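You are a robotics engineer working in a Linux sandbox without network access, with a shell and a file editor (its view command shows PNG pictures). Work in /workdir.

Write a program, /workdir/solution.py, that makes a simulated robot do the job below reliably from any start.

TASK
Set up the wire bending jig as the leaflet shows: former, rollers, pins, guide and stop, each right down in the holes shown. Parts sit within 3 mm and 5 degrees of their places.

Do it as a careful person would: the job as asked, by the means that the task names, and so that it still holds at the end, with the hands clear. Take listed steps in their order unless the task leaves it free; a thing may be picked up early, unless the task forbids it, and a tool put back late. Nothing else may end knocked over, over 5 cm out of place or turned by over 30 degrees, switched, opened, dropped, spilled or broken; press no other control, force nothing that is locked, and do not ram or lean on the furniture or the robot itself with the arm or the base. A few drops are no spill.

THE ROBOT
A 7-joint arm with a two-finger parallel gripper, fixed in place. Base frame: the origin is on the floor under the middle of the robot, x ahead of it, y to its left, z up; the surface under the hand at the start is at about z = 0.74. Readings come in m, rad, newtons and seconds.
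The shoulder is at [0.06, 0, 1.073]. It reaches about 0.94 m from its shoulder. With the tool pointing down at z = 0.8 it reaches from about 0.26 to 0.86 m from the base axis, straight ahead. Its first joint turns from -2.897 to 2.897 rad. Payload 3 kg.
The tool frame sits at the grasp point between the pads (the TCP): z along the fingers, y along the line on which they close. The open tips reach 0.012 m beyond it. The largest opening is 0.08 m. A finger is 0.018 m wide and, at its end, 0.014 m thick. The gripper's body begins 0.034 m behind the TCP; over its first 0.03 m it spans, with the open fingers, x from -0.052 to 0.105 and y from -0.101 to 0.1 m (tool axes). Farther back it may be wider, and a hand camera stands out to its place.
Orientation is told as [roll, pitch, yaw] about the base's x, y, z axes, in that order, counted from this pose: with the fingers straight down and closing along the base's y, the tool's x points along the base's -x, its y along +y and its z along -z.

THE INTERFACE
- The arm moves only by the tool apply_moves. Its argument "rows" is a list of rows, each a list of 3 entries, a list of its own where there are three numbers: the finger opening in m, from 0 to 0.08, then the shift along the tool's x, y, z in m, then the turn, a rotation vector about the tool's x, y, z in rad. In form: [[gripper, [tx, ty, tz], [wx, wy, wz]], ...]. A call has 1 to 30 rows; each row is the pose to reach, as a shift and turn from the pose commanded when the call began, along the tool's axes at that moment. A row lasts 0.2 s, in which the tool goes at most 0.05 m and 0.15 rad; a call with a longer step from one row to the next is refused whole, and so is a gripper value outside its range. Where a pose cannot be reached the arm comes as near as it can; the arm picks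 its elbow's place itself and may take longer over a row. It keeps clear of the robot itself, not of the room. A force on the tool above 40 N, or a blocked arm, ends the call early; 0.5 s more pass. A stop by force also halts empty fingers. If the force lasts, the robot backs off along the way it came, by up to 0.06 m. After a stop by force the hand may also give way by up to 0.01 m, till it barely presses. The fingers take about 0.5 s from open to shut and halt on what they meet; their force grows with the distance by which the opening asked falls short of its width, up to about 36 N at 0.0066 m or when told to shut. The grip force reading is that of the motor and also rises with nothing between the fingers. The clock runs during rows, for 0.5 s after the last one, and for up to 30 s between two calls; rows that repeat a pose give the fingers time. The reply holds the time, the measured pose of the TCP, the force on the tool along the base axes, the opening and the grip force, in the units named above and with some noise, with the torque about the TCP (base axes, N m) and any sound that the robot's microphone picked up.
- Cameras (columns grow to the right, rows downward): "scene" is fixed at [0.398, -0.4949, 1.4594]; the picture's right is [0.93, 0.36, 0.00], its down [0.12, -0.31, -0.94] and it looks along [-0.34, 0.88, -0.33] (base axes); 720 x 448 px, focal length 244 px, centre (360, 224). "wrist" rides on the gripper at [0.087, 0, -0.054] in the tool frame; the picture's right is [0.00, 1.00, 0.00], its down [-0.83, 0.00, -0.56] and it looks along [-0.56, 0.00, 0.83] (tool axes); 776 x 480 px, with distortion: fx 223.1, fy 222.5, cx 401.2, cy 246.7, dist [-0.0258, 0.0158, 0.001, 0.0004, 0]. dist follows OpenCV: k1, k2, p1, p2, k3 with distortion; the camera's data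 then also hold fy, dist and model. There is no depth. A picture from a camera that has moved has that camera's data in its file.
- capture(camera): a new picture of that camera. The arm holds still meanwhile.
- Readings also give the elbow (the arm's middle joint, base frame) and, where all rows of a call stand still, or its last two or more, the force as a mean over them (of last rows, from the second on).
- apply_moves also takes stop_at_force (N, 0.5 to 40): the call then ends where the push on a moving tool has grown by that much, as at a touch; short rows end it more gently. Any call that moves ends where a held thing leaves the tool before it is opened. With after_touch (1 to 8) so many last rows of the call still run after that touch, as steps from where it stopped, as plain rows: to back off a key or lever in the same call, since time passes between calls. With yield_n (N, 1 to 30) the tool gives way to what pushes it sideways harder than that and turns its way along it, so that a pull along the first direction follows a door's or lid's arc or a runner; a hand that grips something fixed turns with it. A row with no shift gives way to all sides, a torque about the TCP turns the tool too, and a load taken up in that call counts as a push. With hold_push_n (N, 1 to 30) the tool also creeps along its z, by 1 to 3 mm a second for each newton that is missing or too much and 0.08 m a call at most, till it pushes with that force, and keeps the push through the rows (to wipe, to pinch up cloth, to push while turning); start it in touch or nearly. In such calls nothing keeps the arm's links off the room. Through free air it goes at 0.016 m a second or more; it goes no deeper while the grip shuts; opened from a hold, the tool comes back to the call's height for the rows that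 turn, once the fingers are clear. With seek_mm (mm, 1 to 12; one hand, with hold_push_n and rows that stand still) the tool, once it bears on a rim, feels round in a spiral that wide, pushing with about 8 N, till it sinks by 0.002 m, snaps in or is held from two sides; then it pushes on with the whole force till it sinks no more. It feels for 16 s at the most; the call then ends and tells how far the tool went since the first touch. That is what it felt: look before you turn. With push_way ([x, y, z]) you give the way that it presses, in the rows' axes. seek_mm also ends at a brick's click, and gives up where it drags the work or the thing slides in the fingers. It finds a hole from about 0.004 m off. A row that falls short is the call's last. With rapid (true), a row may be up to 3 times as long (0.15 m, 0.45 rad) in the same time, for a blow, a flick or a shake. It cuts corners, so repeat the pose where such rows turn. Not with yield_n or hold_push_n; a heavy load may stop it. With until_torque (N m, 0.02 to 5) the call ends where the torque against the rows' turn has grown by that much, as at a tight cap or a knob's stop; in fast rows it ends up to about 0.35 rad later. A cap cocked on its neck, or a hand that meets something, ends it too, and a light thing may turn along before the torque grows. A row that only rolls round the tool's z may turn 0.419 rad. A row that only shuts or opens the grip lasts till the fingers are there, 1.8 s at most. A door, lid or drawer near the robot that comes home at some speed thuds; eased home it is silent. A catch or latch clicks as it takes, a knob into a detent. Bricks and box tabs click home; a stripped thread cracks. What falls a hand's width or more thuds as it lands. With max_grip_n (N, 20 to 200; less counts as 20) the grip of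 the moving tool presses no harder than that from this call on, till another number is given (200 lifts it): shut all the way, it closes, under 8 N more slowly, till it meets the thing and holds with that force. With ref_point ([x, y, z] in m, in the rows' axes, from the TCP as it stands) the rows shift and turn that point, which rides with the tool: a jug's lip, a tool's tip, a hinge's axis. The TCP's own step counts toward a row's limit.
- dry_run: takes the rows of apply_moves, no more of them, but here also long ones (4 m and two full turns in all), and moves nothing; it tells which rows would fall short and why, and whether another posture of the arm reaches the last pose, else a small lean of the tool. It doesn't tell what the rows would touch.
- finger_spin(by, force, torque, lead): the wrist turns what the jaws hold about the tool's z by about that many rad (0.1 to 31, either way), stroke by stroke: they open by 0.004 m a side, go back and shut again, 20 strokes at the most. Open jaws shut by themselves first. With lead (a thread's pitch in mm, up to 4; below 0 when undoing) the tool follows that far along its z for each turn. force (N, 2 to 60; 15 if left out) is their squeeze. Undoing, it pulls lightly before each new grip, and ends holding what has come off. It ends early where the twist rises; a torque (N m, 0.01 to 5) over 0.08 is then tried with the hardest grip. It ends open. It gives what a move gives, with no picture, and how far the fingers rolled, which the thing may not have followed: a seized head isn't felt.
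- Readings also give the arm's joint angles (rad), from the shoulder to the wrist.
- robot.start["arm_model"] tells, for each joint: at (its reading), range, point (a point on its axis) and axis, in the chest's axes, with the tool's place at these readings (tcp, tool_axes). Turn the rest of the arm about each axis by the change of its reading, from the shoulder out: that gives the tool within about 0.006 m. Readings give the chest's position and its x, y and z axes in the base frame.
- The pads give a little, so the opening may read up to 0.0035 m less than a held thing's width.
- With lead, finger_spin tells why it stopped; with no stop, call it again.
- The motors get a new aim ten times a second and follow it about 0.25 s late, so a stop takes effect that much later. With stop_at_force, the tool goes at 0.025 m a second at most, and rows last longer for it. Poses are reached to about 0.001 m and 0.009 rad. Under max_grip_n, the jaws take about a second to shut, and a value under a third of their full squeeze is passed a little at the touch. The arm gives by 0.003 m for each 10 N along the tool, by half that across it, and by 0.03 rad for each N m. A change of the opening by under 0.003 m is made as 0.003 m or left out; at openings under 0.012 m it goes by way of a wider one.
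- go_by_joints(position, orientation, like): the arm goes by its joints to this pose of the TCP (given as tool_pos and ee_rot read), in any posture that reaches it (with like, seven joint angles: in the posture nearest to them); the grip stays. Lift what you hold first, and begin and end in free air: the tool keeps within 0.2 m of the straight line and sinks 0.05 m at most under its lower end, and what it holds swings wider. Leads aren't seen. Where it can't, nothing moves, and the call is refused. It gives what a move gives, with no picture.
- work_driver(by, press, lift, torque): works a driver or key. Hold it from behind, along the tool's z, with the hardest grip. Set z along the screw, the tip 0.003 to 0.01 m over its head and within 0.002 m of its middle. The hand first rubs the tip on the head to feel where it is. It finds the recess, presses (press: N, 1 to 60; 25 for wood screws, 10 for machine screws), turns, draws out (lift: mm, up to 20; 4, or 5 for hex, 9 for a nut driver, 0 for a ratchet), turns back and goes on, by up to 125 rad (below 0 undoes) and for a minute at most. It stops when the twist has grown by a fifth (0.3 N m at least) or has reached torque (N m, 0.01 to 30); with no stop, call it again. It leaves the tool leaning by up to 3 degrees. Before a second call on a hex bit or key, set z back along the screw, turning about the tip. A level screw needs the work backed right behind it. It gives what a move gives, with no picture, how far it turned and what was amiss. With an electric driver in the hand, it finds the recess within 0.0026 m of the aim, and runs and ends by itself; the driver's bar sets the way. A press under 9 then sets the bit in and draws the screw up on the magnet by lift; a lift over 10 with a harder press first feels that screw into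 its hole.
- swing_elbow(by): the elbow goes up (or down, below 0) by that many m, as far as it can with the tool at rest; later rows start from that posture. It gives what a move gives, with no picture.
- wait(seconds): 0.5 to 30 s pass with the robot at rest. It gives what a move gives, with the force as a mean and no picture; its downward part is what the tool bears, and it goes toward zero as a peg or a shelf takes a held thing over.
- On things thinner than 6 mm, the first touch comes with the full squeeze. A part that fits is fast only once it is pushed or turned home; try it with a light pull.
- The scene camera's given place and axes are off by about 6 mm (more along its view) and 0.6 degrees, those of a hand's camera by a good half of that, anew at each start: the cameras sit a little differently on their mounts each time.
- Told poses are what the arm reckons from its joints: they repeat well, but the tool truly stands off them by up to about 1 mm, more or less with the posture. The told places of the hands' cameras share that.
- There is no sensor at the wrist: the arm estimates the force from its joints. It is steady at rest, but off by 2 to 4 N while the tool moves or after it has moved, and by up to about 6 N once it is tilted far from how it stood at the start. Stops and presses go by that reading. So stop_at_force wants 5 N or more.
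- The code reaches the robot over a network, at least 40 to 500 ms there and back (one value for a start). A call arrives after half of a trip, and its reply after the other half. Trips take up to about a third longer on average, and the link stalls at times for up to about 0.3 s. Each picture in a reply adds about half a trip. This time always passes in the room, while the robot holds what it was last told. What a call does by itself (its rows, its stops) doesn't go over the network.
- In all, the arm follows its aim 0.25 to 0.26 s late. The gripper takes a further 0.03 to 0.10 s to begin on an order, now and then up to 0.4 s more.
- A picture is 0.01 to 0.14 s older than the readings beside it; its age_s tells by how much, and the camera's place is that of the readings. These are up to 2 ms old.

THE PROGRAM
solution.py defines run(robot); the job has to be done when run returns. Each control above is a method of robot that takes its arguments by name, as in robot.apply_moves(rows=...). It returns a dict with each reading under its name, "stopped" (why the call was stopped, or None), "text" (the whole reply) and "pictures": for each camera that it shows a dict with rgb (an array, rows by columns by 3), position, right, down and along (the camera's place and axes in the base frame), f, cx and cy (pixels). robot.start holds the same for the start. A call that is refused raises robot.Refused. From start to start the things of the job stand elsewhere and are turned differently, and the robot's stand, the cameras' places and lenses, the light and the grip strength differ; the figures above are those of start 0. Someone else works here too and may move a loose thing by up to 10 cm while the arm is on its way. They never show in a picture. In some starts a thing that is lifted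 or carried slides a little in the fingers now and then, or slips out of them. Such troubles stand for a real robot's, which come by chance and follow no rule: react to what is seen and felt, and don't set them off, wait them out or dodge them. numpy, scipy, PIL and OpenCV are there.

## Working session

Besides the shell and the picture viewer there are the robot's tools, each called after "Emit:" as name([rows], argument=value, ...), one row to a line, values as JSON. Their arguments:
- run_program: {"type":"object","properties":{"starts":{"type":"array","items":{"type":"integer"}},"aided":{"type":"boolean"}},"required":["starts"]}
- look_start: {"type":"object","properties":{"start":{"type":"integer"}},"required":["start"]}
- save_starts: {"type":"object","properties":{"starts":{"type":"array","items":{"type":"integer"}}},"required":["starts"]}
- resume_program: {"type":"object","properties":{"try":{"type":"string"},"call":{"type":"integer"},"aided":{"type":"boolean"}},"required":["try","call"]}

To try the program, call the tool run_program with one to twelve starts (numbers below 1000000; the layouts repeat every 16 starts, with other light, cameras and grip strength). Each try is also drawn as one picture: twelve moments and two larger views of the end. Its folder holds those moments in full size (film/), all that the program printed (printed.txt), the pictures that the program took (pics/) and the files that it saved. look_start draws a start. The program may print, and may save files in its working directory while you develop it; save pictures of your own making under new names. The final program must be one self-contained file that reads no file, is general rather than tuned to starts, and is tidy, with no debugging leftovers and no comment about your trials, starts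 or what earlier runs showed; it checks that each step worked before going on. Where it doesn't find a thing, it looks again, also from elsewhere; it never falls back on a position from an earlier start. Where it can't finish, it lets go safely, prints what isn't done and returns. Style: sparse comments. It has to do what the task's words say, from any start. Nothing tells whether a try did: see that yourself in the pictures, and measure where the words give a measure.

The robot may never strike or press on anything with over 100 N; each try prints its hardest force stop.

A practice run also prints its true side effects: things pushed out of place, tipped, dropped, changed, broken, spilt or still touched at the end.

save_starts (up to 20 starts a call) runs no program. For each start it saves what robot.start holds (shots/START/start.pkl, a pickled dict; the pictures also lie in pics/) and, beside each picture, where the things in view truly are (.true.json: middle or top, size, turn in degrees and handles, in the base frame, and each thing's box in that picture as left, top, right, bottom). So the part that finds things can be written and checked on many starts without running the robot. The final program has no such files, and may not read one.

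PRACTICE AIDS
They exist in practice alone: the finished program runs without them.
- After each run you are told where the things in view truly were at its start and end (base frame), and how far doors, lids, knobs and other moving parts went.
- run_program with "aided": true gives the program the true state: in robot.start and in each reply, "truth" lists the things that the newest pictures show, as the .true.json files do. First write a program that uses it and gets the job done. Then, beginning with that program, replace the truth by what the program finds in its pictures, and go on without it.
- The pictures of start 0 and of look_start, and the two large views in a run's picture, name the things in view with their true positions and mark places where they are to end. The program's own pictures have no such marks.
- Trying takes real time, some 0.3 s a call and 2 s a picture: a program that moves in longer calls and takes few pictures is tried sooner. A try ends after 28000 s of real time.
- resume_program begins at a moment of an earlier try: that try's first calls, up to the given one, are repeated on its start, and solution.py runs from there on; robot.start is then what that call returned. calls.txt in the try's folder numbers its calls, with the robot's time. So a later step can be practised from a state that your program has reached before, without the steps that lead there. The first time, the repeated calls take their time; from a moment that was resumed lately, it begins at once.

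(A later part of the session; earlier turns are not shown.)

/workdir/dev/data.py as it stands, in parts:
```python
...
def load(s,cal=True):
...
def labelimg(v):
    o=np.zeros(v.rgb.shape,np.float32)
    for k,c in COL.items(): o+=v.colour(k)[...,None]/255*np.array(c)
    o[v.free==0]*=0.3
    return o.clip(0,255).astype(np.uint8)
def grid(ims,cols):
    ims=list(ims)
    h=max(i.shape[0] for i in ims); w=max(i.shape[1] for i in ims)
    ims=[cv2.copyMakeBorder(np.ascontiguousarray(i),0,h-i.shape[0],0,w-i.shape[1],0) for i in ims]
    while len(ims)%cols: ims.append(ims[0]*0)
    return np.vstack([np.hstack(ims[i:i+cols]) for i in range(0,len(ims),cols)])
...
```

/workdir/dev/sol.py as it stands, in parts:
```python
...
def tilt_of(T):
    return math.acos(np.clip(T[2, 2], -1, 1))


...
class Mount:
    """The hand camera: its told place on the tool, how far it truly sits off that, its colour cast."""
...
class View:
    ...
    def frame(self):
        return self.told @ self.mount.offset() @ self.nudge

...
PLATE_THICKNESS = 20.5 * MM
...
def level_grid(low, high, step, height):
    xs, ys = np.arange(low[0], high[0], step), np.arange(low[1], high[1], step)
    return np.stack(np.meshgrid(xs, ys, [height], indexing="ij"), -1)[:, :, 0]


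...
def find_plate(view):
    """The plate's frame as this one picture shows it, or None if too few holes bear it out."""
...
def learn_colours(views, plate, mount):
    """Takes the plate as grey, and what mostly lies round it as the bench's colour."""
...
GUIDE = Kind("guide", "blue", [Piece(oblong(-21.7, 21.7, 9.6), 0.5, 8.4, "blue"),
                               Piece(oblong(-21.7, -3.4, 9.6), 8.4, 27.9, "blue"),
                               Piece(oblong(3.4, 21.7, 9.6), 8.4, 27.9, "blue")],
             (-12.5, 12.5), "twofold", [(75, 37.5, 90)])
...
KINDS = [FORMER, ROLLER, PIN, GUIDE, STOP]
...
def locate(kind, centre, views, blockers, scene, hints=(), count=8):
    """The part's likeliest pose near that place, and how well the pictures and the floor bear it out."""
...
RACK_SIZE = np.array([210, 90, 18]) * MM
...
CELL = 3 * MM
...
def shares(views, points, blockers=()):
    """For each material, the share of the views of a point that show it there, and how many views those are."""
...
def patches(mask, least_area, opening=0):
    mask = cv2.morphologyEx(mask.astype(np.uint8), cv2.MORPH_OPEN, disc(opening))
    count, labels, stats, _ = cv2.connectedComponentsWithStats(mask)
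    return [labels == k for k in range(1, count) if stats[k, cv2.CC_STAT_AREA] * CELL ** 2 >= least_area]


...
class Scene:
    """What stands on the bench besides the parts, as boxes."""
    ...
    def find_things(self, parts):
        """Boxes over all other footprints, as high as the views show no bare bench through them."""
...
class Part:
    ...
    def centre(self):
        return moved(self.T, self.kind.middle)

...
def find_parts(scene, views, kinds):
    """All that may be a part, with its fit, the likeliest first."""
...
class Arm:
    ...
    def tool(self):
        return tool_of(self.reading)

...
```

Emit:
run_program(starts=[87,88,89,90,91,92,93,94,95,96,97,98])

```text
start 87: the program ran to its end; ended at 629 s after 323 calls; force stops 0; side effects: none; picture: runs/032_start87/film.png
truly, at the start (base frame, m): bow former middle [0.685, 0.41, 0.768], turned -90.0 degrees; brass roller middle [0.7, 0.286, 0.768], turned -90.0 degrees; brass roller middle [0.661, 0.343, 0.763], turned 52.0 degrees; bending pin middle [0.409, 0.362, 0.764], turned -119.0 degrees; bending pin middle [0.603, 0.23, 0.764], turned -19.0 degrees; wire guide middle [0.622, 0.479, 0.761], turned -146.0 degrees; stop block middle [0.734, 0.52, 0.761], turned 112.0 degrees; scrap tray middle [0.51, 0.605, 0.752], turned -90.0 degrees
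truly, at the end (base frame, m): bow former middle [0.625, 0.029, 0.77], turned -90.0 degrees; brass roller middle [0.675, -0.013, 0.77], turned -134.0 degrees; brass roller middle [0.575, -0.013, 0.77], turned -177.0 degrees; bending pin middle [0.6, -0.063, 0.77], turned -171.0 degrees; bending pin middle [0.65, -0.063, 0.77], turned -59.0 degrees; wire guide middle [0.663, -0.113, 0.767], turned 0.0 degrees; stop block middle [0.587, -0.138, 0.767], turned 0.0 degrees; feeder cone middle [0.545, -0.235, 0.757], turned -90.0 degrees; mesh tube middle [0.655, -0.235, 0.795], turned -90.0 degrees
Looking again: stopped in row 10: the held thing left the tool; the commanded pose is
The jig is set up.

start 88: the program ran to its end; ended at 571 s after 299 calls; force stops 0; side effects: none; picture: runs/032_start88/film.png
truly, at the start (base frame, m): bow former middle [0.685, 0.26, 0.768], turned -90.0 degrees; brass roller middle [0.722, 0.011, 0.764], turned -130.0 degrees; brass roller middle [0.635, 0.136, 0.768], turned -90.0 degrees; bending pin middle [0.41, 0.139, 0.764], turned -114.0 degrees; bending pin middle [0.581, 0.052, 0.764], turned -175.0 degrees; wire guide middle [0.61, 0.255, 0.765], turned -90.0 degrees; stop block middle [0.876, 0.225, 0.761], turned 31.0 degrees; scrap tray middle [0.51, 0.455, 0.752], turned -90.0 degrees
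truly, at the end (base frame, m): bow former middle [0.625, -0.121, 0.77], turned -90.0 degrees; brass roller middle [0.675, -0.163, 0.77], turned -144.0 degrees; brass roller middle [0.575, -0.163, 0.77], turned -89.0 degrees; bending pin middle [0.6, -0.213, 0.77], turned -169.0 degrees; bending pin middle [0.65, -0.213, 0.77], turned 112.0 degrees; wire guide middle [0.663, -0.263, 0.767], turned 180.0 degrees; stop block middle [0.588, -0.288, 0.767], turned 0.0 degrees; feeder cone middle [0.545, -0.385, 0.757], turned -90.0 degrees; mesh tube middle [0.655, -0.385, 0.795], turned -90.0 degrees
The jig is set up.

start 89: the program ran to its end; ended at 820 s after 372 calls; force stops 0; side effects: none; picture: runs/032_start89/film.png
truly, at the start (base frame, m): bow former middle [0.735, 0.31, 0.768], turned -90.0 degrees; brass roller middle [0.701, 0.074, 0.764], turned -113.0 degrees; brass roller middle [0.645, 0.245, 0.763], turned -172.0 degrees; bending pin middle [0.573, 0.241, 0.764], turned -6.0 degrees; bending pin middle [0.501, -0.02, 0.764], turned 101.0 degrees; wire guide middle [0.66, 0.305, 0.765], turned -90.0 degrees; stop block middle [0.533, 0.177, 0.75], turned 67.0 degrees
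truly, at the end (base frame, m): bow former middle [0.675, -0.071, 0.77], turned -90.0 degrees; brass roller middle [0.725, -0.113, 0.77], turned -134.0 degrees; brass roller middle [0.625, -0.113, 0.77], turned 144.0 degrees; bending pin middle [0.65, -0.163, 0.77], turned 78.0 degrees; bending pin middle [0.7, -0.163, 0.77], turned 90.0 degrees; wire guide middle [0.713, -0.213, 0.767], turned 180.0 degrees; stop block middle [0.638, -0.238, 0.767], turned 0.0 degrees; feeder cone middle [0.595, -0.335, 0.757], turned -90.0 degrees; mesh tube middle [0.705, -0.335, 0.795], turned -90.0 degrees
Looking again: there is no room to grip the guide
The jig is set up.

start 90: the program ran to its end; ended at 616 s after 333 calls; force stops 0; side effects: none; picture: runs/032_start90/film.png
truly, at the start (base frame, m): bow former middle [0.735, 0.41, 0.768], turned -90.0 degrees; brass roller middle [0.75, 0.286, 0.768], turned -90.0 degrees; brass roller middle [0.662, 0.196, 0.755], turned -171.0 degrees; bending pin middle [0.535, 0.383, 0.747], turned -89.0 degrees; bending pin middle [0.528, 0.24, 0.764], turned -118.0 degrees; wire guide middle [0.66, 0.405, 0.765], turned -90.0 degrees; stop block middle [0.808, 0.275, 0.761], turned 48.0 degrees; feeder cone middle [0.595, -0.235, 0.757], turned -90.0 degrees
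truly, at the end (base frame, m): bow former middle [0.675, 0.029, 0.77], turned -90.0 degrees; brass roller middle [0.725, -0.013, 0.77], turned -130.0 degrees; brass roller middle [0.625, -0.013, 0.77], turned 33.0 degrees; bending pin middle [0.65, -0.063, 0.77], turned 64.0 degrees; bending pin middle [0.7, -0.063, 0.77], turned -145.0 degrees; wire guide middle [0.713, -0.113, 0.767], turned -180.0 degrees; stop block middle [0.638, -0.138, 0.767], turned 0.0 degrees; feeder cone middle [0.595, -0.235, 0.757], turned -90.0 degrees; mesh tube middle [0.705, -0.235, 0.795], turned -90.0 degrees
The jig is set up.

start 91: the program ran to its end; ended at 632 s after 330 calls; force stops 0; side effects: none; picture: runs/032_start91/film.png
truly, at the start (base frame, m): bow former middle [0.747, 0.196, 0.765], turned 161.0 degrees; brass roller middle [0.74, 0.058, 0.764], turned 127.0 degrees; brass roller middle [0.596, 0.059, 0.764], turned -142.0 degrees; bending pin middle [0.565, 0.158, 0.768], turned -90.0 degrees; bending pin middle [0.47, -0.047, 0.764], turned 75.0 degrees; wire guide middle [0.636, 0.195, 0.757], turned -180.0 degrees; stop block middle [0.481, 0.107, 0.75], turned -91.0 degrees; feeder cone middle [0.545, -0.385, 0.757], turned -90.0 degrees; mesh tube middle [0.655, -0.385, 0.795], turned -90.0 degrees
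truly, at the end (base frame, m): bow former middle [0.625, -0.121, 0.77], turned -90.0 degrees; brass roller middle [0.675, -0.163, 0.77], turned -133.0 degrees; brass roller middle [0.575, -0.163, 0.77], turned -136.0 degrees; bending pin middle [0.6, -0.213, 0.77], turned -118.0 degrees; bending pin middle [0.65, -0.213, 0.77], turned 69.0 degrees; wire guide middle [0.663, -0.263, 0.767], turned 0.0 degrees; stop block middle [0.587, -0.288, 0.767], turned 0.0 degrees; feeder cone middle [0.545, -0.385, 0.757], turned -90.0 degrees; mesh tube middle [0.655, -0.385, 0.795], turned -90.0 degrees
Looking again: the roller is not where it was
The jig is set up.

start 92: the program ran to its end; ended at 596 s after 280 calls; force stops 0; side effects: none; picture: runs/032_start92/film.png
truly, at the start (base frame, m): bow former middle [0.712, 0.372, 0.764], turned 55.0 degrees; brass roller middle [0.693, 0.192, 0.76], turned -38.0 degrees; brass roller middle [0.628, 0.195, 0.763], turned -127.0 degrees; bending pin middle [0.469, 0.207, 0.764], turned 33.0 degrees; bending pin middle [0.434, 0.091, 0.764], turned -46.0 degrees; wire guide middle [0.61, 0.255, 0.765], turned -90.0 degrees; stop block middle [0.561, 0.198, 0.765], turned -35.0 degrees; wing nut middle [0.395, 0.601, 0.937], turned -90.0 degrees; scrap tray middle [0.51, 0.455, 0.752], turned -90.0 degrees
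truly, at the end (base frame, m): bow former middle [0.625, -0.121, 0.77], turned -90.0 degrees; brass roller middle [0.675, -0.163, 0.77], turned -154.0 degrees; brass roller middle [0.575, -0.163, 0.77], turned 179.0 degrees; bending pin middle [0.6, -0.213, 0.77], turned -6.0 degrees; bending pin middle [0.65, -0.213, 0.77], turned -71.0 degrees; wire guide middle [0.662, -0.263, 0.767], turned 180.0 degrees; stop block middle [0.587, -0.288, 0.767], turned 180.0 degrees; feeder cone middle [0.545, -0.385, 0.757], turned -90.0 degrees; mesh tube middle [0.655, -0.385, 0.795], turned -90.0 degrees
The jig is set up.

start 93: the program ran to its end; ended at 597 s after 278 calls; force stops 0; side effects: none; picture: runs/032_start93/film.png
truly, at the start (base frame, m): bow former middle [0.735, 0.36, 0.768], turned -90.0 degrees; brass roller middle [0.732, 0.162, 0.764], turned -143.0 degrees; brass roller middle [0.601, 0.075, 0.764], turned 145.0 degrees; bending pin middle [0.437, 0.165, 0.764], turned 3.0 degrees; bending pin middle [0.488, 0.189, 0.764], turned -46.0 degrees; wire guide middle [0.649, 0.293, 0.757], turned 0.0 degrees; stop block middle [0.421, 0.373, 0.761], turned -126.0 degrees; wing nut middle [0.445, 0.701, 0.937], turned -90.0 degrees; door rail middle [0.445, 0.79, 0.916], turned -90.0 degrees; scrap tray middle [0.56, 0.555, 0.752], turned -90.0 degrees; rusty mesh middle [0.445, 0.79, 0.84], turned -90.0 degrees; hutch door frame middle [0.436, 0.79, 0.841], turned -90.0 degrees; wing nut middle [0.445, 0.879, 0.937], turned -90.0 degrees
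truly, at the end (base frame, m): bow former middle [0.675, -0.021, 0.77], turned -89.0 degrees; brass roller middle [0.625, -0.063, 0.77], turned -147.0 degrees; brass roller middle [0.725, -0.063, 0.77], turned 88.0 degrees; bending pin middle [0.65, -0.113, 0.77], turned -41.0 degrees; bending pin middle [0.7, -0.113, 0.77], turned -68.0 degrees; wire guide middle [0.713, -0.163, 0.767], turned 0.0 degrees; stop block middle [0.638, -0.188, 0.767], turned 180.0 degrees; feeder cone middle [0.595, -0.285, 0.757], turned -90.0 degrees; mesh tube middle [0.705, -0.285, 0.795], turned -90.0 degrees
The jig is set up.

start 94: the program ran to its end; ended at 572 s after 284 calls; force stops 0; side effects: none; picture: runs/032_start94/film.png
truly, at the start (base frame, m): bow former middle [0.735, 0.36, 0.768], turned -90.0 degrees; brass roller middle [0.75, 0.236, 0.768], turned -90.0 degrees; brass roller middle [0.647, 0.153, 0.755], turned 173.0 degrees; bending pin middle [0.474, 0.189, 0.764], turned -167.0 degrees; bending pin middle [0.571, 0.101, 0.764], turned -22.0 degrees; wire guide middle [0.66, 0.355, 0.765], turned -90.0 degrees; stop block middle [0.627, 0.105, 0.761], turned -84.0 degrees; feeder cone middle [0.595, -0.285, 0.757], turned -90.0 degrees; mesh tube middle [0.705, -0.285, 0.795], turned -90.0 degrees
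truly, at the end (base frame, m): bow former middle [0.675, -0.021, 0.77], turned -89.0 degrees; brass roller middle [0.725, -0.063, 0.77], turned -121.0 degrees; brass roller middle [0.625, -0.063, 0.77], turned -19.0 degrees; bending pin middle [0.65, -0.113, 0.77], turned 155.0 degrees; bending pin middle [0.7, -0.113, 0.77], turned -38.0 degrees; wire guide middle [0.713, -0.163, 0.767], turned 179.0 degrees; stop block middle [0.638, -0.188, 0.767], turned -180.0 degrees; feeder cone middle [0.595, -0.285, 0.757], turned -90.0 degrees; mesh tube middle [0.705, -0.285, 0.795], turned -90.0 degrees
The jig is set up.

start 95: the program ran to its end; ended at 521 s after 266 calls; force stops 0; side effects: none; picture: runs/032_start95/film.png
truly, at the start (base frame, m): bow former middle [0.735, 0.26, 0.768], turned -90.0 degrees; brass roller middle [0.75, 0.136, 0.768], turned -90.0 degrees; brass roller middle [0.713, -0.004, 0.764], turned -9.0 degrees; bending pin middle [0.59, 0.074, 0.764], turned -136.0 degrees; bending pin middle [0.605, 0.015, 0.764], turned 29.0 degrees; wire guide middle [0.657, 0.192, 0.758], turned 3.0 degrees; stop block middle [0.418, 0.018, 0.761], turned 46.0 degrees; wing nut middle [0.445, 0.601, 0.937], turned -90.0 degrees; door rail middle [0.445, 0.69, 0.916], turned -90.0 degrees; scrap tray middle [0.56, 0.455, 0.752], turned -90.0 degrees; rusty mesh middle [0.445, 0.69, 0.84], turned -90.0 degrees; hutch door frame middle [0.436, 0.69, 0.841], turned -90.0 degrees; wing nut middle [0.445, 0.779, 0.937], turned -90.0 degrees
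truly, at the end (base frame, m): bow former middle [0.675, -0.121, 0.77], turned -89.0 degrees; brass roller middle [0.625, -0.163, 0.77], turned -88.0 degrees; brass roller middle [0.725, -0.163, 0.77], turned -16.0 degrees; bending pin middle [0.65, -0.213, 0.77], turned -153.0 degrees; bending pin middle [0.7, -0.213, 0.77], turned 30.0 degrees; wire guide middle [0.713, -0.263, 0.767], turned 0.0 degrees; stop block middle [0.638, -0.288, 0.767], turned 180.0 degrees; feeder cone middle [0.595, -0.385, 0.757], turned -90.0 degrees; mesh tube middle [0.705, -0.385, 0.795], turned -90.0 degrees
The jig is set up.

start 96: the program ran to its end; ended at 974 s after 480 calls; force stops 0; side effects: none; picture: runs/032_start96/film.png
truly, at the start (base frame, m): bow former middle [0.839, 0.437, 0.764], turned 88.0 degrees; brass roller middle [0.773, 0.263, 0.755], turned 94.0 degrees; brass roller middle [0.688, 0.345, 0.762], turned -140.0 degrees; bending pin middle [0.465, 0.355, 0.764], turned 145.0 degrees; bending pin middle [0.578, 0.336, 0.764], turned -151.0 degrees; wire guide middle [0.61, 0.405, 0.765], turned -90.0 degrees; stop block middle [0.356, 0.355, 0.761], turned 134.0 degrees
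truly, at the end (base frame, m): bow former middle [0.625, 0.029, 0.77], turned -90.0 degrees; brass roller middle [0.675, -0.013, 0.77], turned 162.0 degrees; brass roller middle [0.575, -0.013, 0.77], turned -43.0 degrees; bending pin middle [0.6, -0.063, 0.77], turned 105.0 degrees; bending pin middle [0.65, -0.063, 0.77], turned 160.0 degrees; wire guide middle [0.663, -0.113, 0.767], turned 180.0 degrees; stop block middle [0.588, -0.138, 0.767], turned 0.0 degrees; feeder cone middle [0.545, -0.235, 0.757], turned -90.0 degrees; mesh tube middle [0.655, -0.235, 0.795], turned -90.0 degrees
Looking again: the former is not in the fingers as it should be
Looking again: stopped in row 4: the held thing left the tool; the commanded pose is 
Looking again: stopped in row 14: the held thing left the tool; the commanded pose is
The jig is set up.

start 97: the program ran to its end; ended at 1358 s after 666 calls; force stops 0; side effects: none; picture: runs/032_start97/film.png
truly, at the start (base frame, m): bow former middle [0.735, 0.21, 0.768], turned -90.0 degrees; brass roller middle [0.817, 0.115, 0.758], turned 151.0 degrees; brass roller middle [0.712, -0.005, 0.755], turned 178.0 degrees; bending pin middle [0.523, 0.143, 0.764], turned 67.0 degrees; bending pin middle [0.531, 0.031, 0.764], turned -11.0 degrees; wire guide middle [0.691, 0.146, 0.758], turned 3.0 degrees; stop block middle [0.847, 0.28, 0.761], turned 177.0 degrees; feeder cone middle [0.595, -0.435, 0.757], turned -90.0 degrees; mesh tube middle [0.705, -0.435, 0.795], turned -90.0 degrees
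truly, at the end (base frame, m): bow former middle [0.675, -0.171, 0.77], turned -90.0 degrees; brass roller middle [0.625, -0.213, 0.77], turned -109.0 degrees; brass roller middle [0.725, -0.213, 0.77], turned 49.0 degrees; bending pin middle [0.65, -0.263, 0.77], turned 15.0 degrees; bending pin middle [0.7, -0.263, 0.77], turned -23.0 degrees; wire guide middle [0.712, -0.313, 0.767], turned 180.0 degrees; stop block middle [0.638, -0.338, 0.767], turned 0.0 degrees; feeder cone middle [0.595, -0.435, 0.757], turned -90.0 degrees; mesh tube middle [0.705, -0.435, 0.795], turned -90.0 degrees
Looking again: stopped in row 6: the held thing left the tool; the commanded pose is 
Looking again: the roller is not where it was
Looking again: stopped in row 8: the held thing left the tool; the commanded pose is 
Looking again: stopped in row 10: the held thing left the tool; the commanded pose is
Looking again: the roller is not in the fingers as it should be
Looking again: stopped in row 4: the held thing left the tool; the commanded pose is 
The jig is set up.

start 98: the program ran to its end; ended at 569 s after 302 calls; force stops 0; side effects: none; picture: runs/032_start98/film.png
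truly, at the start (base frame, m): bow former middle [0.685, 0.16, 0.768], turned -90.0 degrees; brass roller middle [0.663, -0.069, 0.755], turned 169.0 degrees; brass roller middle [0.635, 0.036, 0.768], turned -90.0 degrees; bending pin middle [0.475, 0.095, 0.764], turned -71.0 degrees; bending pin middle [0.561, -0.065, 0.764], turned 153.0 degrees; wire guide middle [0.616, 0.095, 0.761], turned 4.0 degrees; stop block middle [0.74, 0.216, 0.761], turned -168.0 degrees; scrap tray middle [0.51, 0.355, 0.752], turned -90.0 degrees; wing nut middle [0.395, 0.501, 0.937], turned -90.0 degrees; door rail middle [0.395, 0.59, 0.916], turned -90.0 degrees; rusty mesh middle [0.395, 0.59, 0.84], turned -90.0 degrees; hutch door frame middle [0.386, 0.59, 0.841], turned -90.0 degrees
truly, at the end (base frame, m): bow former middle [0.625, -0.221, 0.77], turned -90.0 degrees; brass roller middle [0.675, -0.263, 0.77], turned -18.0 degrees; brass roller middle [0.575, -0.263, 0.77], turned -77.0 degrees; bending pin middle [0.6, -0.313, 0.77], turned -114.0 degrees; bending pin middle [0.65, -0.313, 0.77], turned 124.0 degrees; wire guide middle [0.663, -0.363, 0.767], turned -180.0 degrees; stop block middle [0.587, -0.388, 0.767], turned 0.0 degrees; feeder cone middle [0.545, -0.485, 0.757], turned -90.0 degrees; mesh tube middle [0.655, -0.485, 0.795], turned -90.0 degrees; bending jig leaflet middle [0.858, -0.122, 0.873], turned -89.0 degrees
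The jig is set up.
```

View /workdir/runs/032_start97/film.png

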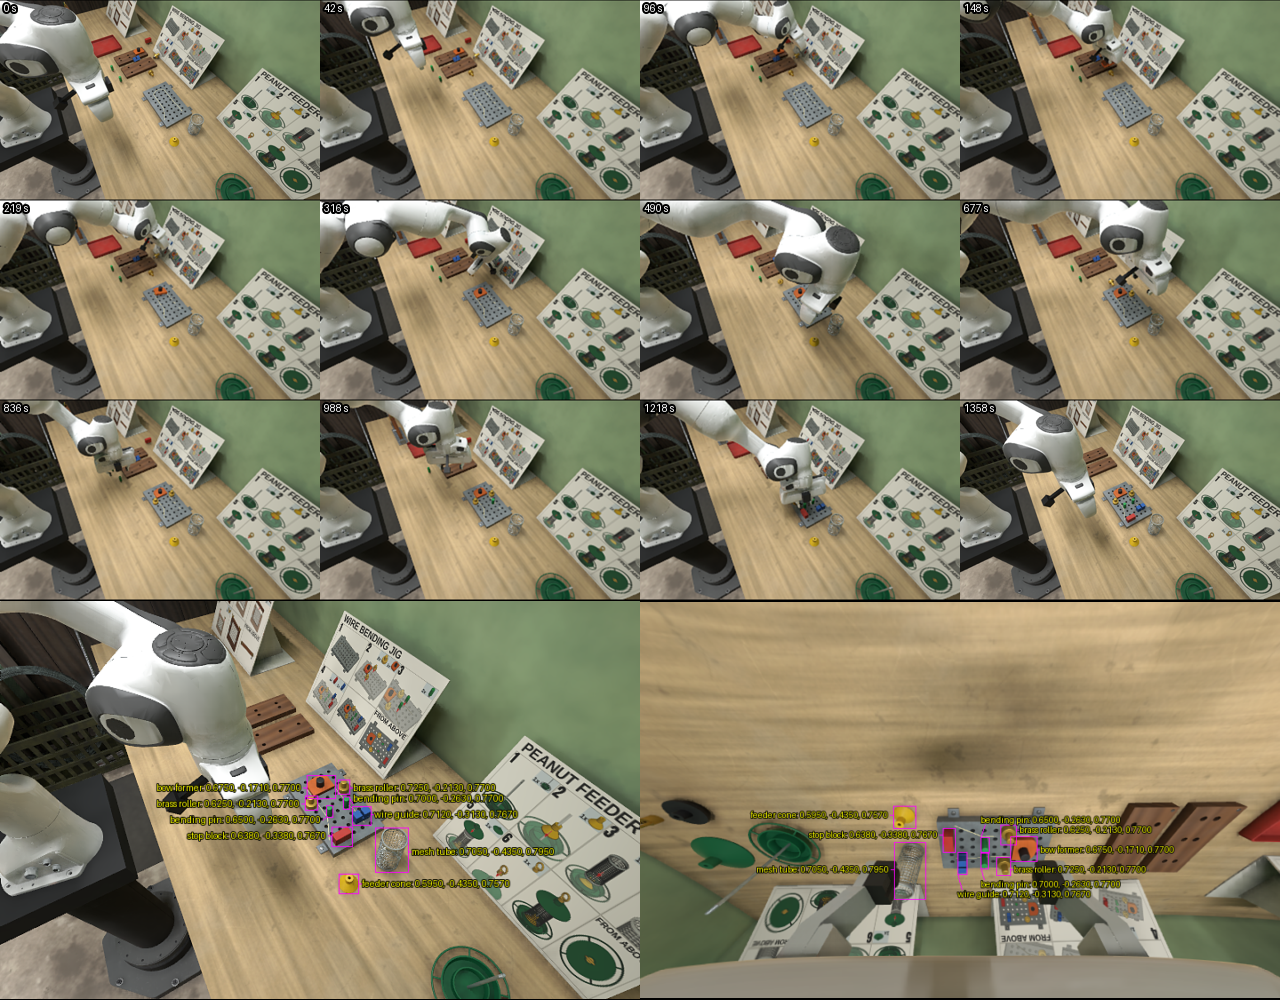

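View /workdir/runs/032_start89/film.png

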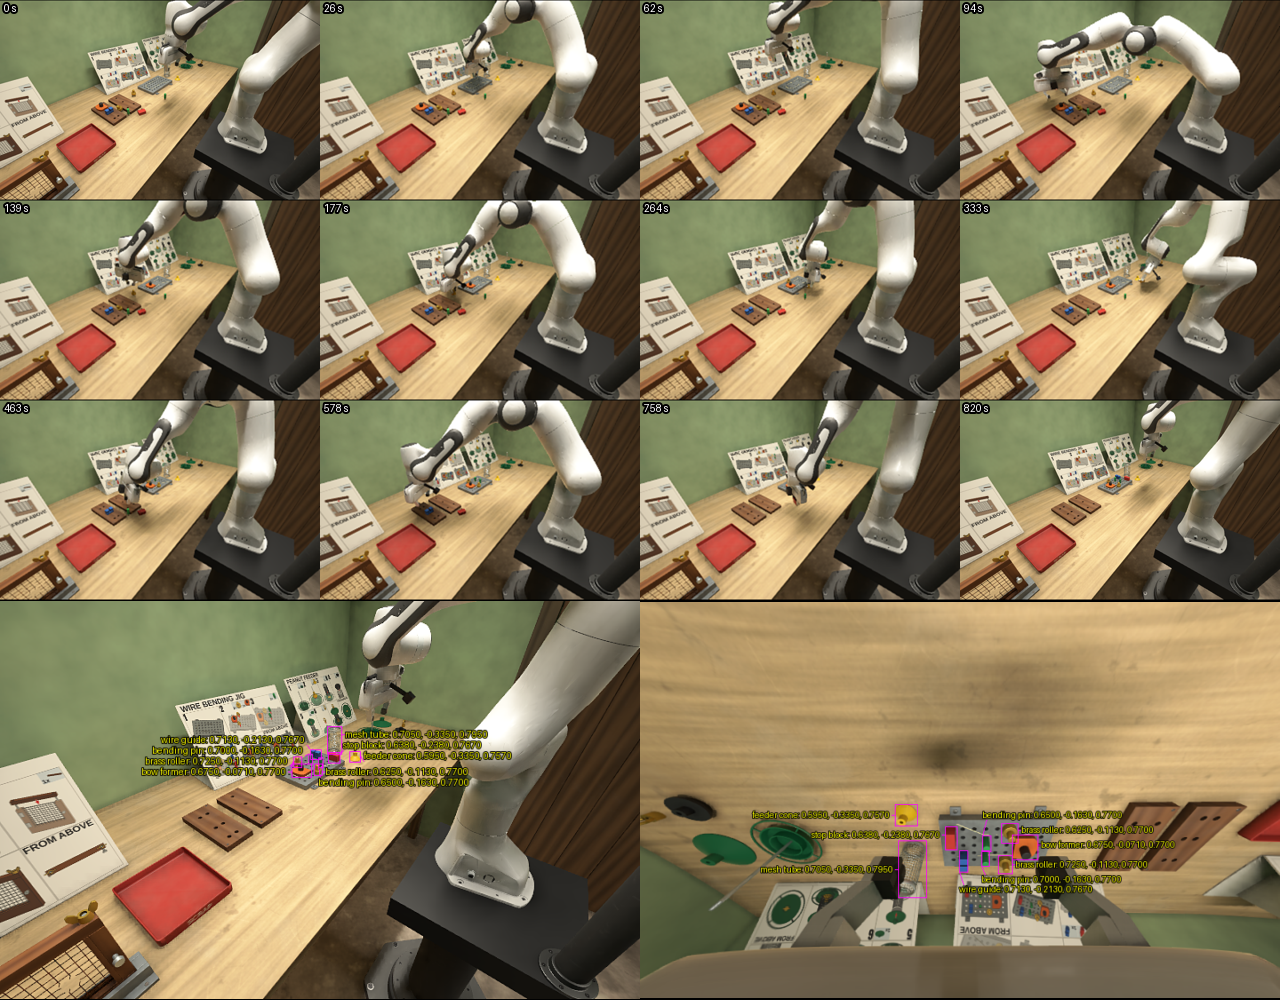

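```bash
cd /workdir; cat dev/rp.py; ls runs/032_start89; cat runs/032_start89/printed.txt; ls runs/032_start89/pics | wc -l; ls runs/032_start89/pics | head -5; ls runs/032_start89/film
```

```text
# replay helpers for a run folder
from data import *
import json,re,sol
class Run:
    def __init__(s,name):
        s.dir='runs/'+name; s.files=sorted(glob.glob(s.dir+'/pics/*_wrist.png'),key=lambda f:int(f.split('/')[-1].split('_')[0]))[1:]
        s.times=[float(l.split()[1]) for l in open(s.dir+'/calls.txt') if 'capture' in l]
        sn=pickle.load(open(sorted(glob.glob(s.dir+'/snap_*.pkl'))[0],'rb')); m=sn['mount']
        s.mount=Mount(m['told']); s.mount.grey,s.mount.bench=m['grey'],m['bench']; s.mount.settle(m['error']); s.plate=sn['plate']
    def view(s,k,mount=None,opening=0.08):
        p=json.load(open(s.files[k][:-3]+'json')); p['rgb']=cv2.imread(s.files[k])[...,::-1]
        return View(p,mount or s.mount,opening)
    def between(s,a,b,**kw): return [s.view(k,**kw) for k,t in enumerate(s.times) if a<=t<=b]
    def snap(s,n):
        sn=pickle.load(open(glob.glob(s.dir+'/snap_%03d_*.pkl'%n)[0],'rb')); vs=[]
        for v in sn['views']:
            T=v['told']; p=dict(rgb=cv2.imdecode(v['png'],1),right=T[:3,0],down=T[:3,1],along=T[:3,2],position=T[:3,3],f=v['focal'][0],fy=v['focal'][1],cx=v['centre'][0],cy=v['centre'][1],dist=v['dist'])
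            vs.append(View(p,s.mount,v['opening']))
        return [k for k in KINDS if k.name==sn['kind']][0],sn['T'],vs
calls.txt
film
film.png
pics
printed.txt
solution.py
Looking again: there is no room to grip the guide
The jig is set up.
194
000_scene.json
000_scene.png
000_wrist.json
000_wrist.png
001_wrist.json
00_0s.png
01_26s.png
02_62s.png
03_94s.png
04_139s.png
05_177s.png
06_264s.png
07_333s.png
08_463s.png
09_578s.png
10_758s.png
11_820s.png
```

```bash
cd /workdir && cat dev/data.py | head -30; cat > dev/rp2.py <<'E'
# replay of a clean run from its pictures
from data import *
import json,sol
class Clean:
    def __init__(s,name):
        s.dir='runs/'+name; s.files=sorted(glob.glob(s.dir+'/pics/*_wrist.png'),key=lambda f:int(f.split('/')[-1].split('_')[0]))[1:]
        s.times=[float(l.split()[1]) for l in open(s.dir+'/calls.txt') if 'capture' in l]
        D=load(16); s.mount=Mount(D['views']['cal'][0].mount.told); s.start=D['start']
    def view(s,k,opening=0.08):
        p=json.load(open(s.files[k][:-3]+'json')); p['rgb']=cv2.imread(s.files[k])[...,::-1]
        return View(p,s.mount,opening)
    def calibrate(s,first):
        vs=[s.view(k) for k in range(first,first+4)]; gs=[find_plate(v) for v in vs]
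        gs=[g if g is not None else next(h for h in gs if h is not None) for g in gs]
        p=calibrate(vs,gs,s.mount,0.7605,0.05); learn_colours(vs,p,s.mount)
        s.plate=calibrate(vs,[p]*4,s.mount,0.760,5e-5)
E
cat > /tmp/a.py <<'E'
from rp2 import *
R=Clean('032_start89')
for k,t in enumerate(R.times):
    if k<20 or 430<t<700:
        v=R.view(k); print(k,t,v.tool[:3,3],v.tool[:3,2])
E
cp /tmp/a.py dev/z15.py; python dev/z15.py
```

```text
import sys,time,pickle,glob; sys.path.insert(0,'/workdir/dev')
from sol import *
np.set_printoptions(precision=4,suppress=True,linewidth=170)
def tool_of(o): return pose(Rotation.from_euler('xyz',o['ee_rot']).as_matrix()@TOOL_DOWN,o['tool_pos'])
import os
def load(s,cal=True):
    D=pickle.load(open(glob.glob(f'/workdir/runs/00[678]_start{s}/log.pkl')[0],'rb')); L=D['log']
    Ts=[inverse(tool_of(l['o']))@camera_frame(l['c']) for l in L]
    told=pose(Rotation.from_matrix([T[:3,:3] for T in Ts]).mean().as_matrix(),np.mean([T[:3,3] for T in Ts],0))
    m=Mount(told); D['mount']=m
    D['views']={}
    for l in L: D['views'].setdefault(l['tag'],[]).append(View(l['c'],m,0.08))
    f=f'/workdir/dev/cache_{s}.pkl'
    if cal:
        if os.path.exists(f): P,e=pickle.load(open(f,'rb')); m.settle(e)
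        else:
            P=find_plate(D['views']['cal'][0]); P=calibrate(D['views']['cal'],P,m,0.05); pickle.dump((P,m.error),open(f,'wb'))
        D['plate']=P; learn_colours(D['views']['cal'],P,m)
    return D

COL=dict(orange=(0,128,255),brass=(0,230,230),green=(0,200,0),blue=(255,80,0),red=(0,0,255),wood=(40,60,120),bench=(120,150,170),paper=(255,255,255))
def labelimg(v):
    o=np.zeros(v.rgb.shape,np.float32)
    for k,c in COL.items(): o+=v.colour(k)[...,None]/255*np.array(c)
    o[v.free==0]*=0.3
    return o.clip(0,255).astype(np.uint8)
def grid(ims,cols):
    ims=list(ims)
    h=max(i.shape[0] for i in ims); w=max(i.shape[1] for i in ims)
    ims=[cv2.copyMakeBorder(np.ascontiguousarray(i),0,h-i.shape[0],0,w-i.shape[1],0) for i in ims]
0 0.2 [0.43  0.029 1.012] [ 0.0012 -0.001  -1.    ]
1 3.1 [ 0.5    -0.101   0.9997] [ 0.001  -0.0013 -1.    ]
2 9.4 [ 0.6789 -0.0699  0.8951] [-0.0185 -0.2485 -0.9684]
3 13.3 [ 0.6683 -0.1418  0.9122] [ 0.2625  0.1375 -0.9551]
4 17.0 [ 0.6694 -0.1336  0.9122] [ 0.2627 -0.1413 -0.9545]
5 21.4 [ 0.6814 -0.2093  0.8949] [-0.0202  0.2474 -0.9687]
6 40.2 [ 0.4205 -0.2368  1.0004] [-0.0052 -0.0004 -1.    ]
7 43.2 [0.4463 0.0672 1.0008] [-0.0055  0.0001 -1.    ]
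8 47.1 [0.4213 0.3132 1.001 ] [-0.0056  0.0001 -1.    ]
9 51.6 [0.4218 0.5632 1.0009] [-0.0003 -0.001  -1.    ]
10 54.4 [0.5944 0.5076 1.0005] [-0.0008 -0.0009 -1.    ]
11 56.8 [0.6685 0.4044 1.0001] [-0.0003 -0.001  -1.    ]
12 59.6 [0.6811 0.2123 1.0003] [-0.0006 -0.001  -1.    ]
13 62.2 [0.6803 0.012  0.9997] [-0.0003 -0.0011 -1.    ]
14 65.0 [ 0.6801 -0.2381  1.    ] [-0.0003 -0.0018 -1.    ]
15 78.3 [0.7599 0.3114 0.8449] [ 0.0012 -0.0043 -1.    ]
16 82.1 [0.7614 0.2768 0.8369] [-0.1443  0.1991 -0.9693]
17 94.4 [0.7408 0.3089 0.8481] [-0.2414  0.172  -0.9551]
18 102.2 [0.7355 0.3066 0.8255] [-0.0043 -0.0004 -1.    ]
19 112.0 [0.7346 0.306  0.8255] [ 0.0025  0.0047 -1.    ]
49 433.8 [ 0.7025 -0.1643  0.8198] [-0.0944  0.021  -0.9953]
50 444.3 [0.5718 0.2409 0.8939] [ 0.003  -0.0017 -1.    ]
51 453.0 [0.5724 0.2415 0.8947] [ 0.0081 -0.0012 -1.    ]
52 459.2 [0.5719 0.2391 0.8521] [ 0.1259  0.269  -0.9549]
53 473.3 [0.5687 0.2183 0.8138] [ 0.0828  0.5686 -0.8185]
54 483.1 [0.5729 0.2416 0.8216] [ 0.0876  0.5679 -0.8184]
55 493.9 [ 0.6499 -0.1632  0.8147] [-0.549   0.1488 -0.8225]
56 505.4 [ 0.6714 -0.1688  0.8203] [-0.5511  0.1495 -0.8209]
57 513.7 [0.7001 0.31   0.8433] [-0.2512 -0.0315 -0.9674]
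58 521.2 [0.6611 0.3056 0.8967] [-0.0029  0.0017 -1.    ]
59 525.8 [0.5859 0.3214 0.9354] [ 0.2797 -0.0646 -0.9579]
60 544.2 [ 0.4209 -0.2381  1.0007] [-0.0031 -0.0029 -1.    ]
61 547.2 [0.4451 0.0653 1.0009] [-0.003  -0.0023 -1.    ]
62 551.2 [0.4196 0.3115 1.0009] [-0.0036 -0.0023 -1.    ]
63 555.5 [0.4196 0.5614 1.0008] [-0.0032 -0.002  -1.    ]
64 558.4 [0.5914 0.5068 0.9999] [-0.0034 -0.0026 -1.    ]
65 560.7 [0.6666 0.404  0.9993] [-0.0036 -0.0025 -1.    ]
66 563.3 [0.6797 0.2119 0.9994] [-0.0032 -0.0022 -1.    ]
67 565.9 [0.6802 0.0121 0.9997] [-0.0033 -0.0027 -1.    ]
68 568.8 [ 0.6806 -0.2382  0.9995] [-0.0034 -0.0026 -1.    ]
69 578.5 [0.6803 0.3133 0.8507] [-0.0038  0.0004 -1.    ]
70 585.1 [0.665  0.2841 0.8514] [-0.006   0.0032 -1.    ]
71 596.7 [0.6285 0.3297 0.844 ] [ 0.1928 -0.1496 -0.9698]
72 608.2 [0.6595 0.3045 0.8188] [-0.0033 -0.0007 -1.    ]
73 618.2 [0.6607 0.3044 0.8199] [-0.0031 -0.0007 -1.    ]
74 634.8 [ 0.7121 -0.213   0.8102] [-0.0054  0.0024 -1.    ]
75 646.5 [ 0.713  -0.2134  0.8211] [-0.0041  0.0035 -1.    ]
76 653.4 [0.5323 0.1589 0.8291] [-0.0016  0.0005 -1.    ]
77 660.0 [0.5477 0.1887 0.8297] [ 0.0029 -0.0016 -1.    ]
78 667.8 [0.5163 0.199  0.8297] [-0.0013  0.0054 -1.    ]
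79 682.7 [0.5059 0.1897 0.7952] [ 0.3126 -0.1365 -0.94  ]
80 692.5 [0.518  0.1832 0.7977] [ 0.3124 -0.1356 -0.9402]
```

```bash
cd /workdir && cat > dev/z15.py <<'E'
from rp2 import *
R=Clean('032_start89'); R.calibrate(2); print(R.plate[:3,3])
for a in (6,60):
    vs=[R.view(k) for k in range(a,a+9)]
    sc=Scene(R.plate,vs); found=find_parts(sc,vs,KINDS)
    print([(p.kind.name,p.centre.round(3).tolist(),round(f,2),round(np.degrees(tilt_of(p.T)))) for p,f in found])
    sc.find_things([p for p,f in found if f>0.75])
    for n in ('blocks','trays','leaflets','things'):
        for b in getattr(sc,n): print(n,b.frame[:3,3],b.half,round(np.degrees(math.atan2(b.frame[1,0],b.frame[0,0]))))
    print('wall',sc.wall.frame[0,3]-sc.wall.half[0])
    if a==6: sc0=sc; g=[p for p,f in found if p.kind is GUIDE][0]
vs=[R.view(k) for k in (57,58,59)]
T,fit=locate(GUIDE,g.centre,vs,sc0.blockers,sc0,[g.T]); print(T,fit)
cv2.imwrite('v/a.png',grid([v.rgb[...,::-1] for v in vs]+[R.view(12).rgb[...,::-1]],2))
E
python dev/z15.py
```

```text
[ 0.6758 -0.1379  0.76  ]
[('roller', [0.703, 0.073, 0.77], np.float64(0.94), 0), ('stop', [0.526, 0.18, 0.75], np.float64(0.93), 90), ('roller', [0.647, 0.249, 0.767], np.float64(0.92), 29), ('guide', [0.661, 0.305, 0.772], np.float64(0.91), 0), ('pin', [0.574, 0.242, 0.77], np.float64(0.87), 0), ('former', [0.738, 0.309, 0.765], np.float64(0.81), 180), ('former', [0.738, 0.309, 0.765], np.float64(0.81), 180), ('pin', [0.501, -0.021, 0.77], np.float64(0.79), 0), ('roller', [0.586, -0.33, 0.753], np.float64(0.47), 100)]
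blocks [ 0.6758 -0.1379  0.7495] [0.126  0.076  0.0105] -90
blocks [ 0.6763 -0.0479  0.744 ] [0.013 0.097 0.005] -90
blocks [ 0.6754 -0.2279  0.744 ] [0.013 0.097 0.005] -90
blocks [0.674  0.1845 0.7485] [0.106 0.046 0.009] 0
trays [0.5655 0.51   0.753 ] [0.09   0.1035 0.0135] 90
leaflets [0.5638 0.7196 0.8312] [0.085 0.12  0.155] 0
leaflets [0.8817 0.714  0.8312] [0.085 0.207 0.155] 0
leaflets [ 0.9775 -0.0407  0.8312] [0.085  0.2124 0.155 ] -6
leaflets [ 0.9939 -0.5592  0.8312] [0.085  0.2175 0.155 ] 0
things [0.4635 0.861  0.9345] [0.0225 0.015  0.195 ] 0
things [ 0.594  -0.336   0.7845] [0.027 0.027 0.045] 90
things [0.6165 0.306  0.8033] [0.051  0.0495 0.0637] 90
things [ 0.6849 -0.6405  0.9143] [0.074  0.0824 0.1747] 17
things [ 0.7245 -0.771   0.7995] [0.0304 0.0622 0.06  ] 45
things [ 0.7127 -0.3415  0.852 ] [0.0339 0.0436 0.1125] 68
things [ 0.7515 -0.414   0.7883] [0.0174 0.0248 0.0488] 63
things [0.9855 0.798  0.9345] [0.105  0.0465 0.195 ] 90
wall 1.0380000000000007
[('guide', [0.661, 0.305, 0.772], np.float64(0.96), 0), ('stop', [0.527, 0.18, 0.75], np.float64(0.92), 90), ('pin', [0.65, -0.164, 0.777], np.float64(0.91), 0), ('pin', [0.699, -0.164, 0.777], np.float64(0.91), 0), ('roller', [0.626, -0.113, 0.775], np.float64(0.86), 0), ('roller', [0.725, -0.114, 0.776], np.float64(0.86), 0), ('former', [0.675, -0.071, 0.766], np.float64(0.85), 0), ('roller', [0.592, -0.33, 0.759], np.float64(0.56), 53)]
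blocks [ 0.6758 -0.1379  0.7495] [0.126  0.076  0.0105] -90
blocks [ 0.6763 -0.0479  0.744 ] [0.013 0.097 0.005] -90
blocks [ 0.6754 -0.2279  0.744 ] [0.013 0.097 0.005] -90
blocks [0.674  0.184  0.7485] [0.106 0.046 0.009] 179
blocks [0.674  0.3045 0.7485] [0.106 0.046 0.009] 180
trays [0.5655 0.51   0.753 ] [0.09   0.1035 0.0135] 90
leaflets [0.5638 0.7181 0.8312] [0.085  0.1185 0.155 ] 0
leaflets [0.8817 0.714  0.8312] [0.085 0.207 0.155] 0
leaflets [ 0.9775 -0.0392  0.8312] [0.085  0.2118 0.155 ] -6
leaflets [ 0.9938 -0.5564  0.8312] [0.085  0.2175 0.155 ] 0
things [0.462  0.8595 0.9345] [0.0165 0.024  0.195 ] 90
things [ 0.594  -0.336   0.7845] [0.027 0.027 0.045] 90
things [ 0.6876 -0.6429  0.9345] [0.0708 0.0805 0.195 ] 6
things [ 0.7245 -0.771   0.7995] [0.0304 0.0622 0.06  ] 45
things [ 0.7128 -0.3414  0.852 ] [0.0328 0.0436 0.1125] 63
things [0.9855 0.7995 0.9345] [0.0465 0.1035 0.195 ] 0
wall 1.0380000000000007
[[-0.0122  0.9999 -0.      0.6599]
 [-0.9999 -0.0122  0.      0.3052]
 [ 0.      0.      1.      0.7591]
 [ 0.      0.      0.      1.    ]] 0.8987093106582348
```

```bash
cd /workdir && cat > dev/z15.py <<'E'
from rp2 import *
R=Clean('032_start89'); R.calibrate(2); print(R.mount.grey,R.mount.bench)
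ims=[]
for a in (6,60):
    vs=[R.view(k) for k in range(a,a+9)]
    level=R.plate[2,3]-PLATE_THICKNESS
    tops=level_grid([0.5,0.05],[0.85,0.45],CELL,level+RACK_SIZE[2]); share,seen=shares(vs,tops)
    worth=np.where(seen>=3,share['wood']-5*share['bench'],0)
    im=np.dstack([share['bench']*255,(worth>0.5)*255,share['wood']*255]).astype(np.uint8)
    print([p.sum()*CELL**2 for p in patches(worth>0.5,0.0005,2)])
    ims.append(cv2.resize(im,None,fx=4,fy=4,interpolation=0))
v=R.view(12)
cv2.imwrite('v/a.png',grid(ims+[v.rgb[...,::-1],labelimg(v)],2))
E
python dev/z15.py
```

```text
[-0.0102 -0.0765] [ 0.1864 -0.2805]
[np.float64(0.017379000000000002), np.float64(0.005895), np.float64(0.003501)]
[np.float64(0.017856), np.float64(0.015615)]
```

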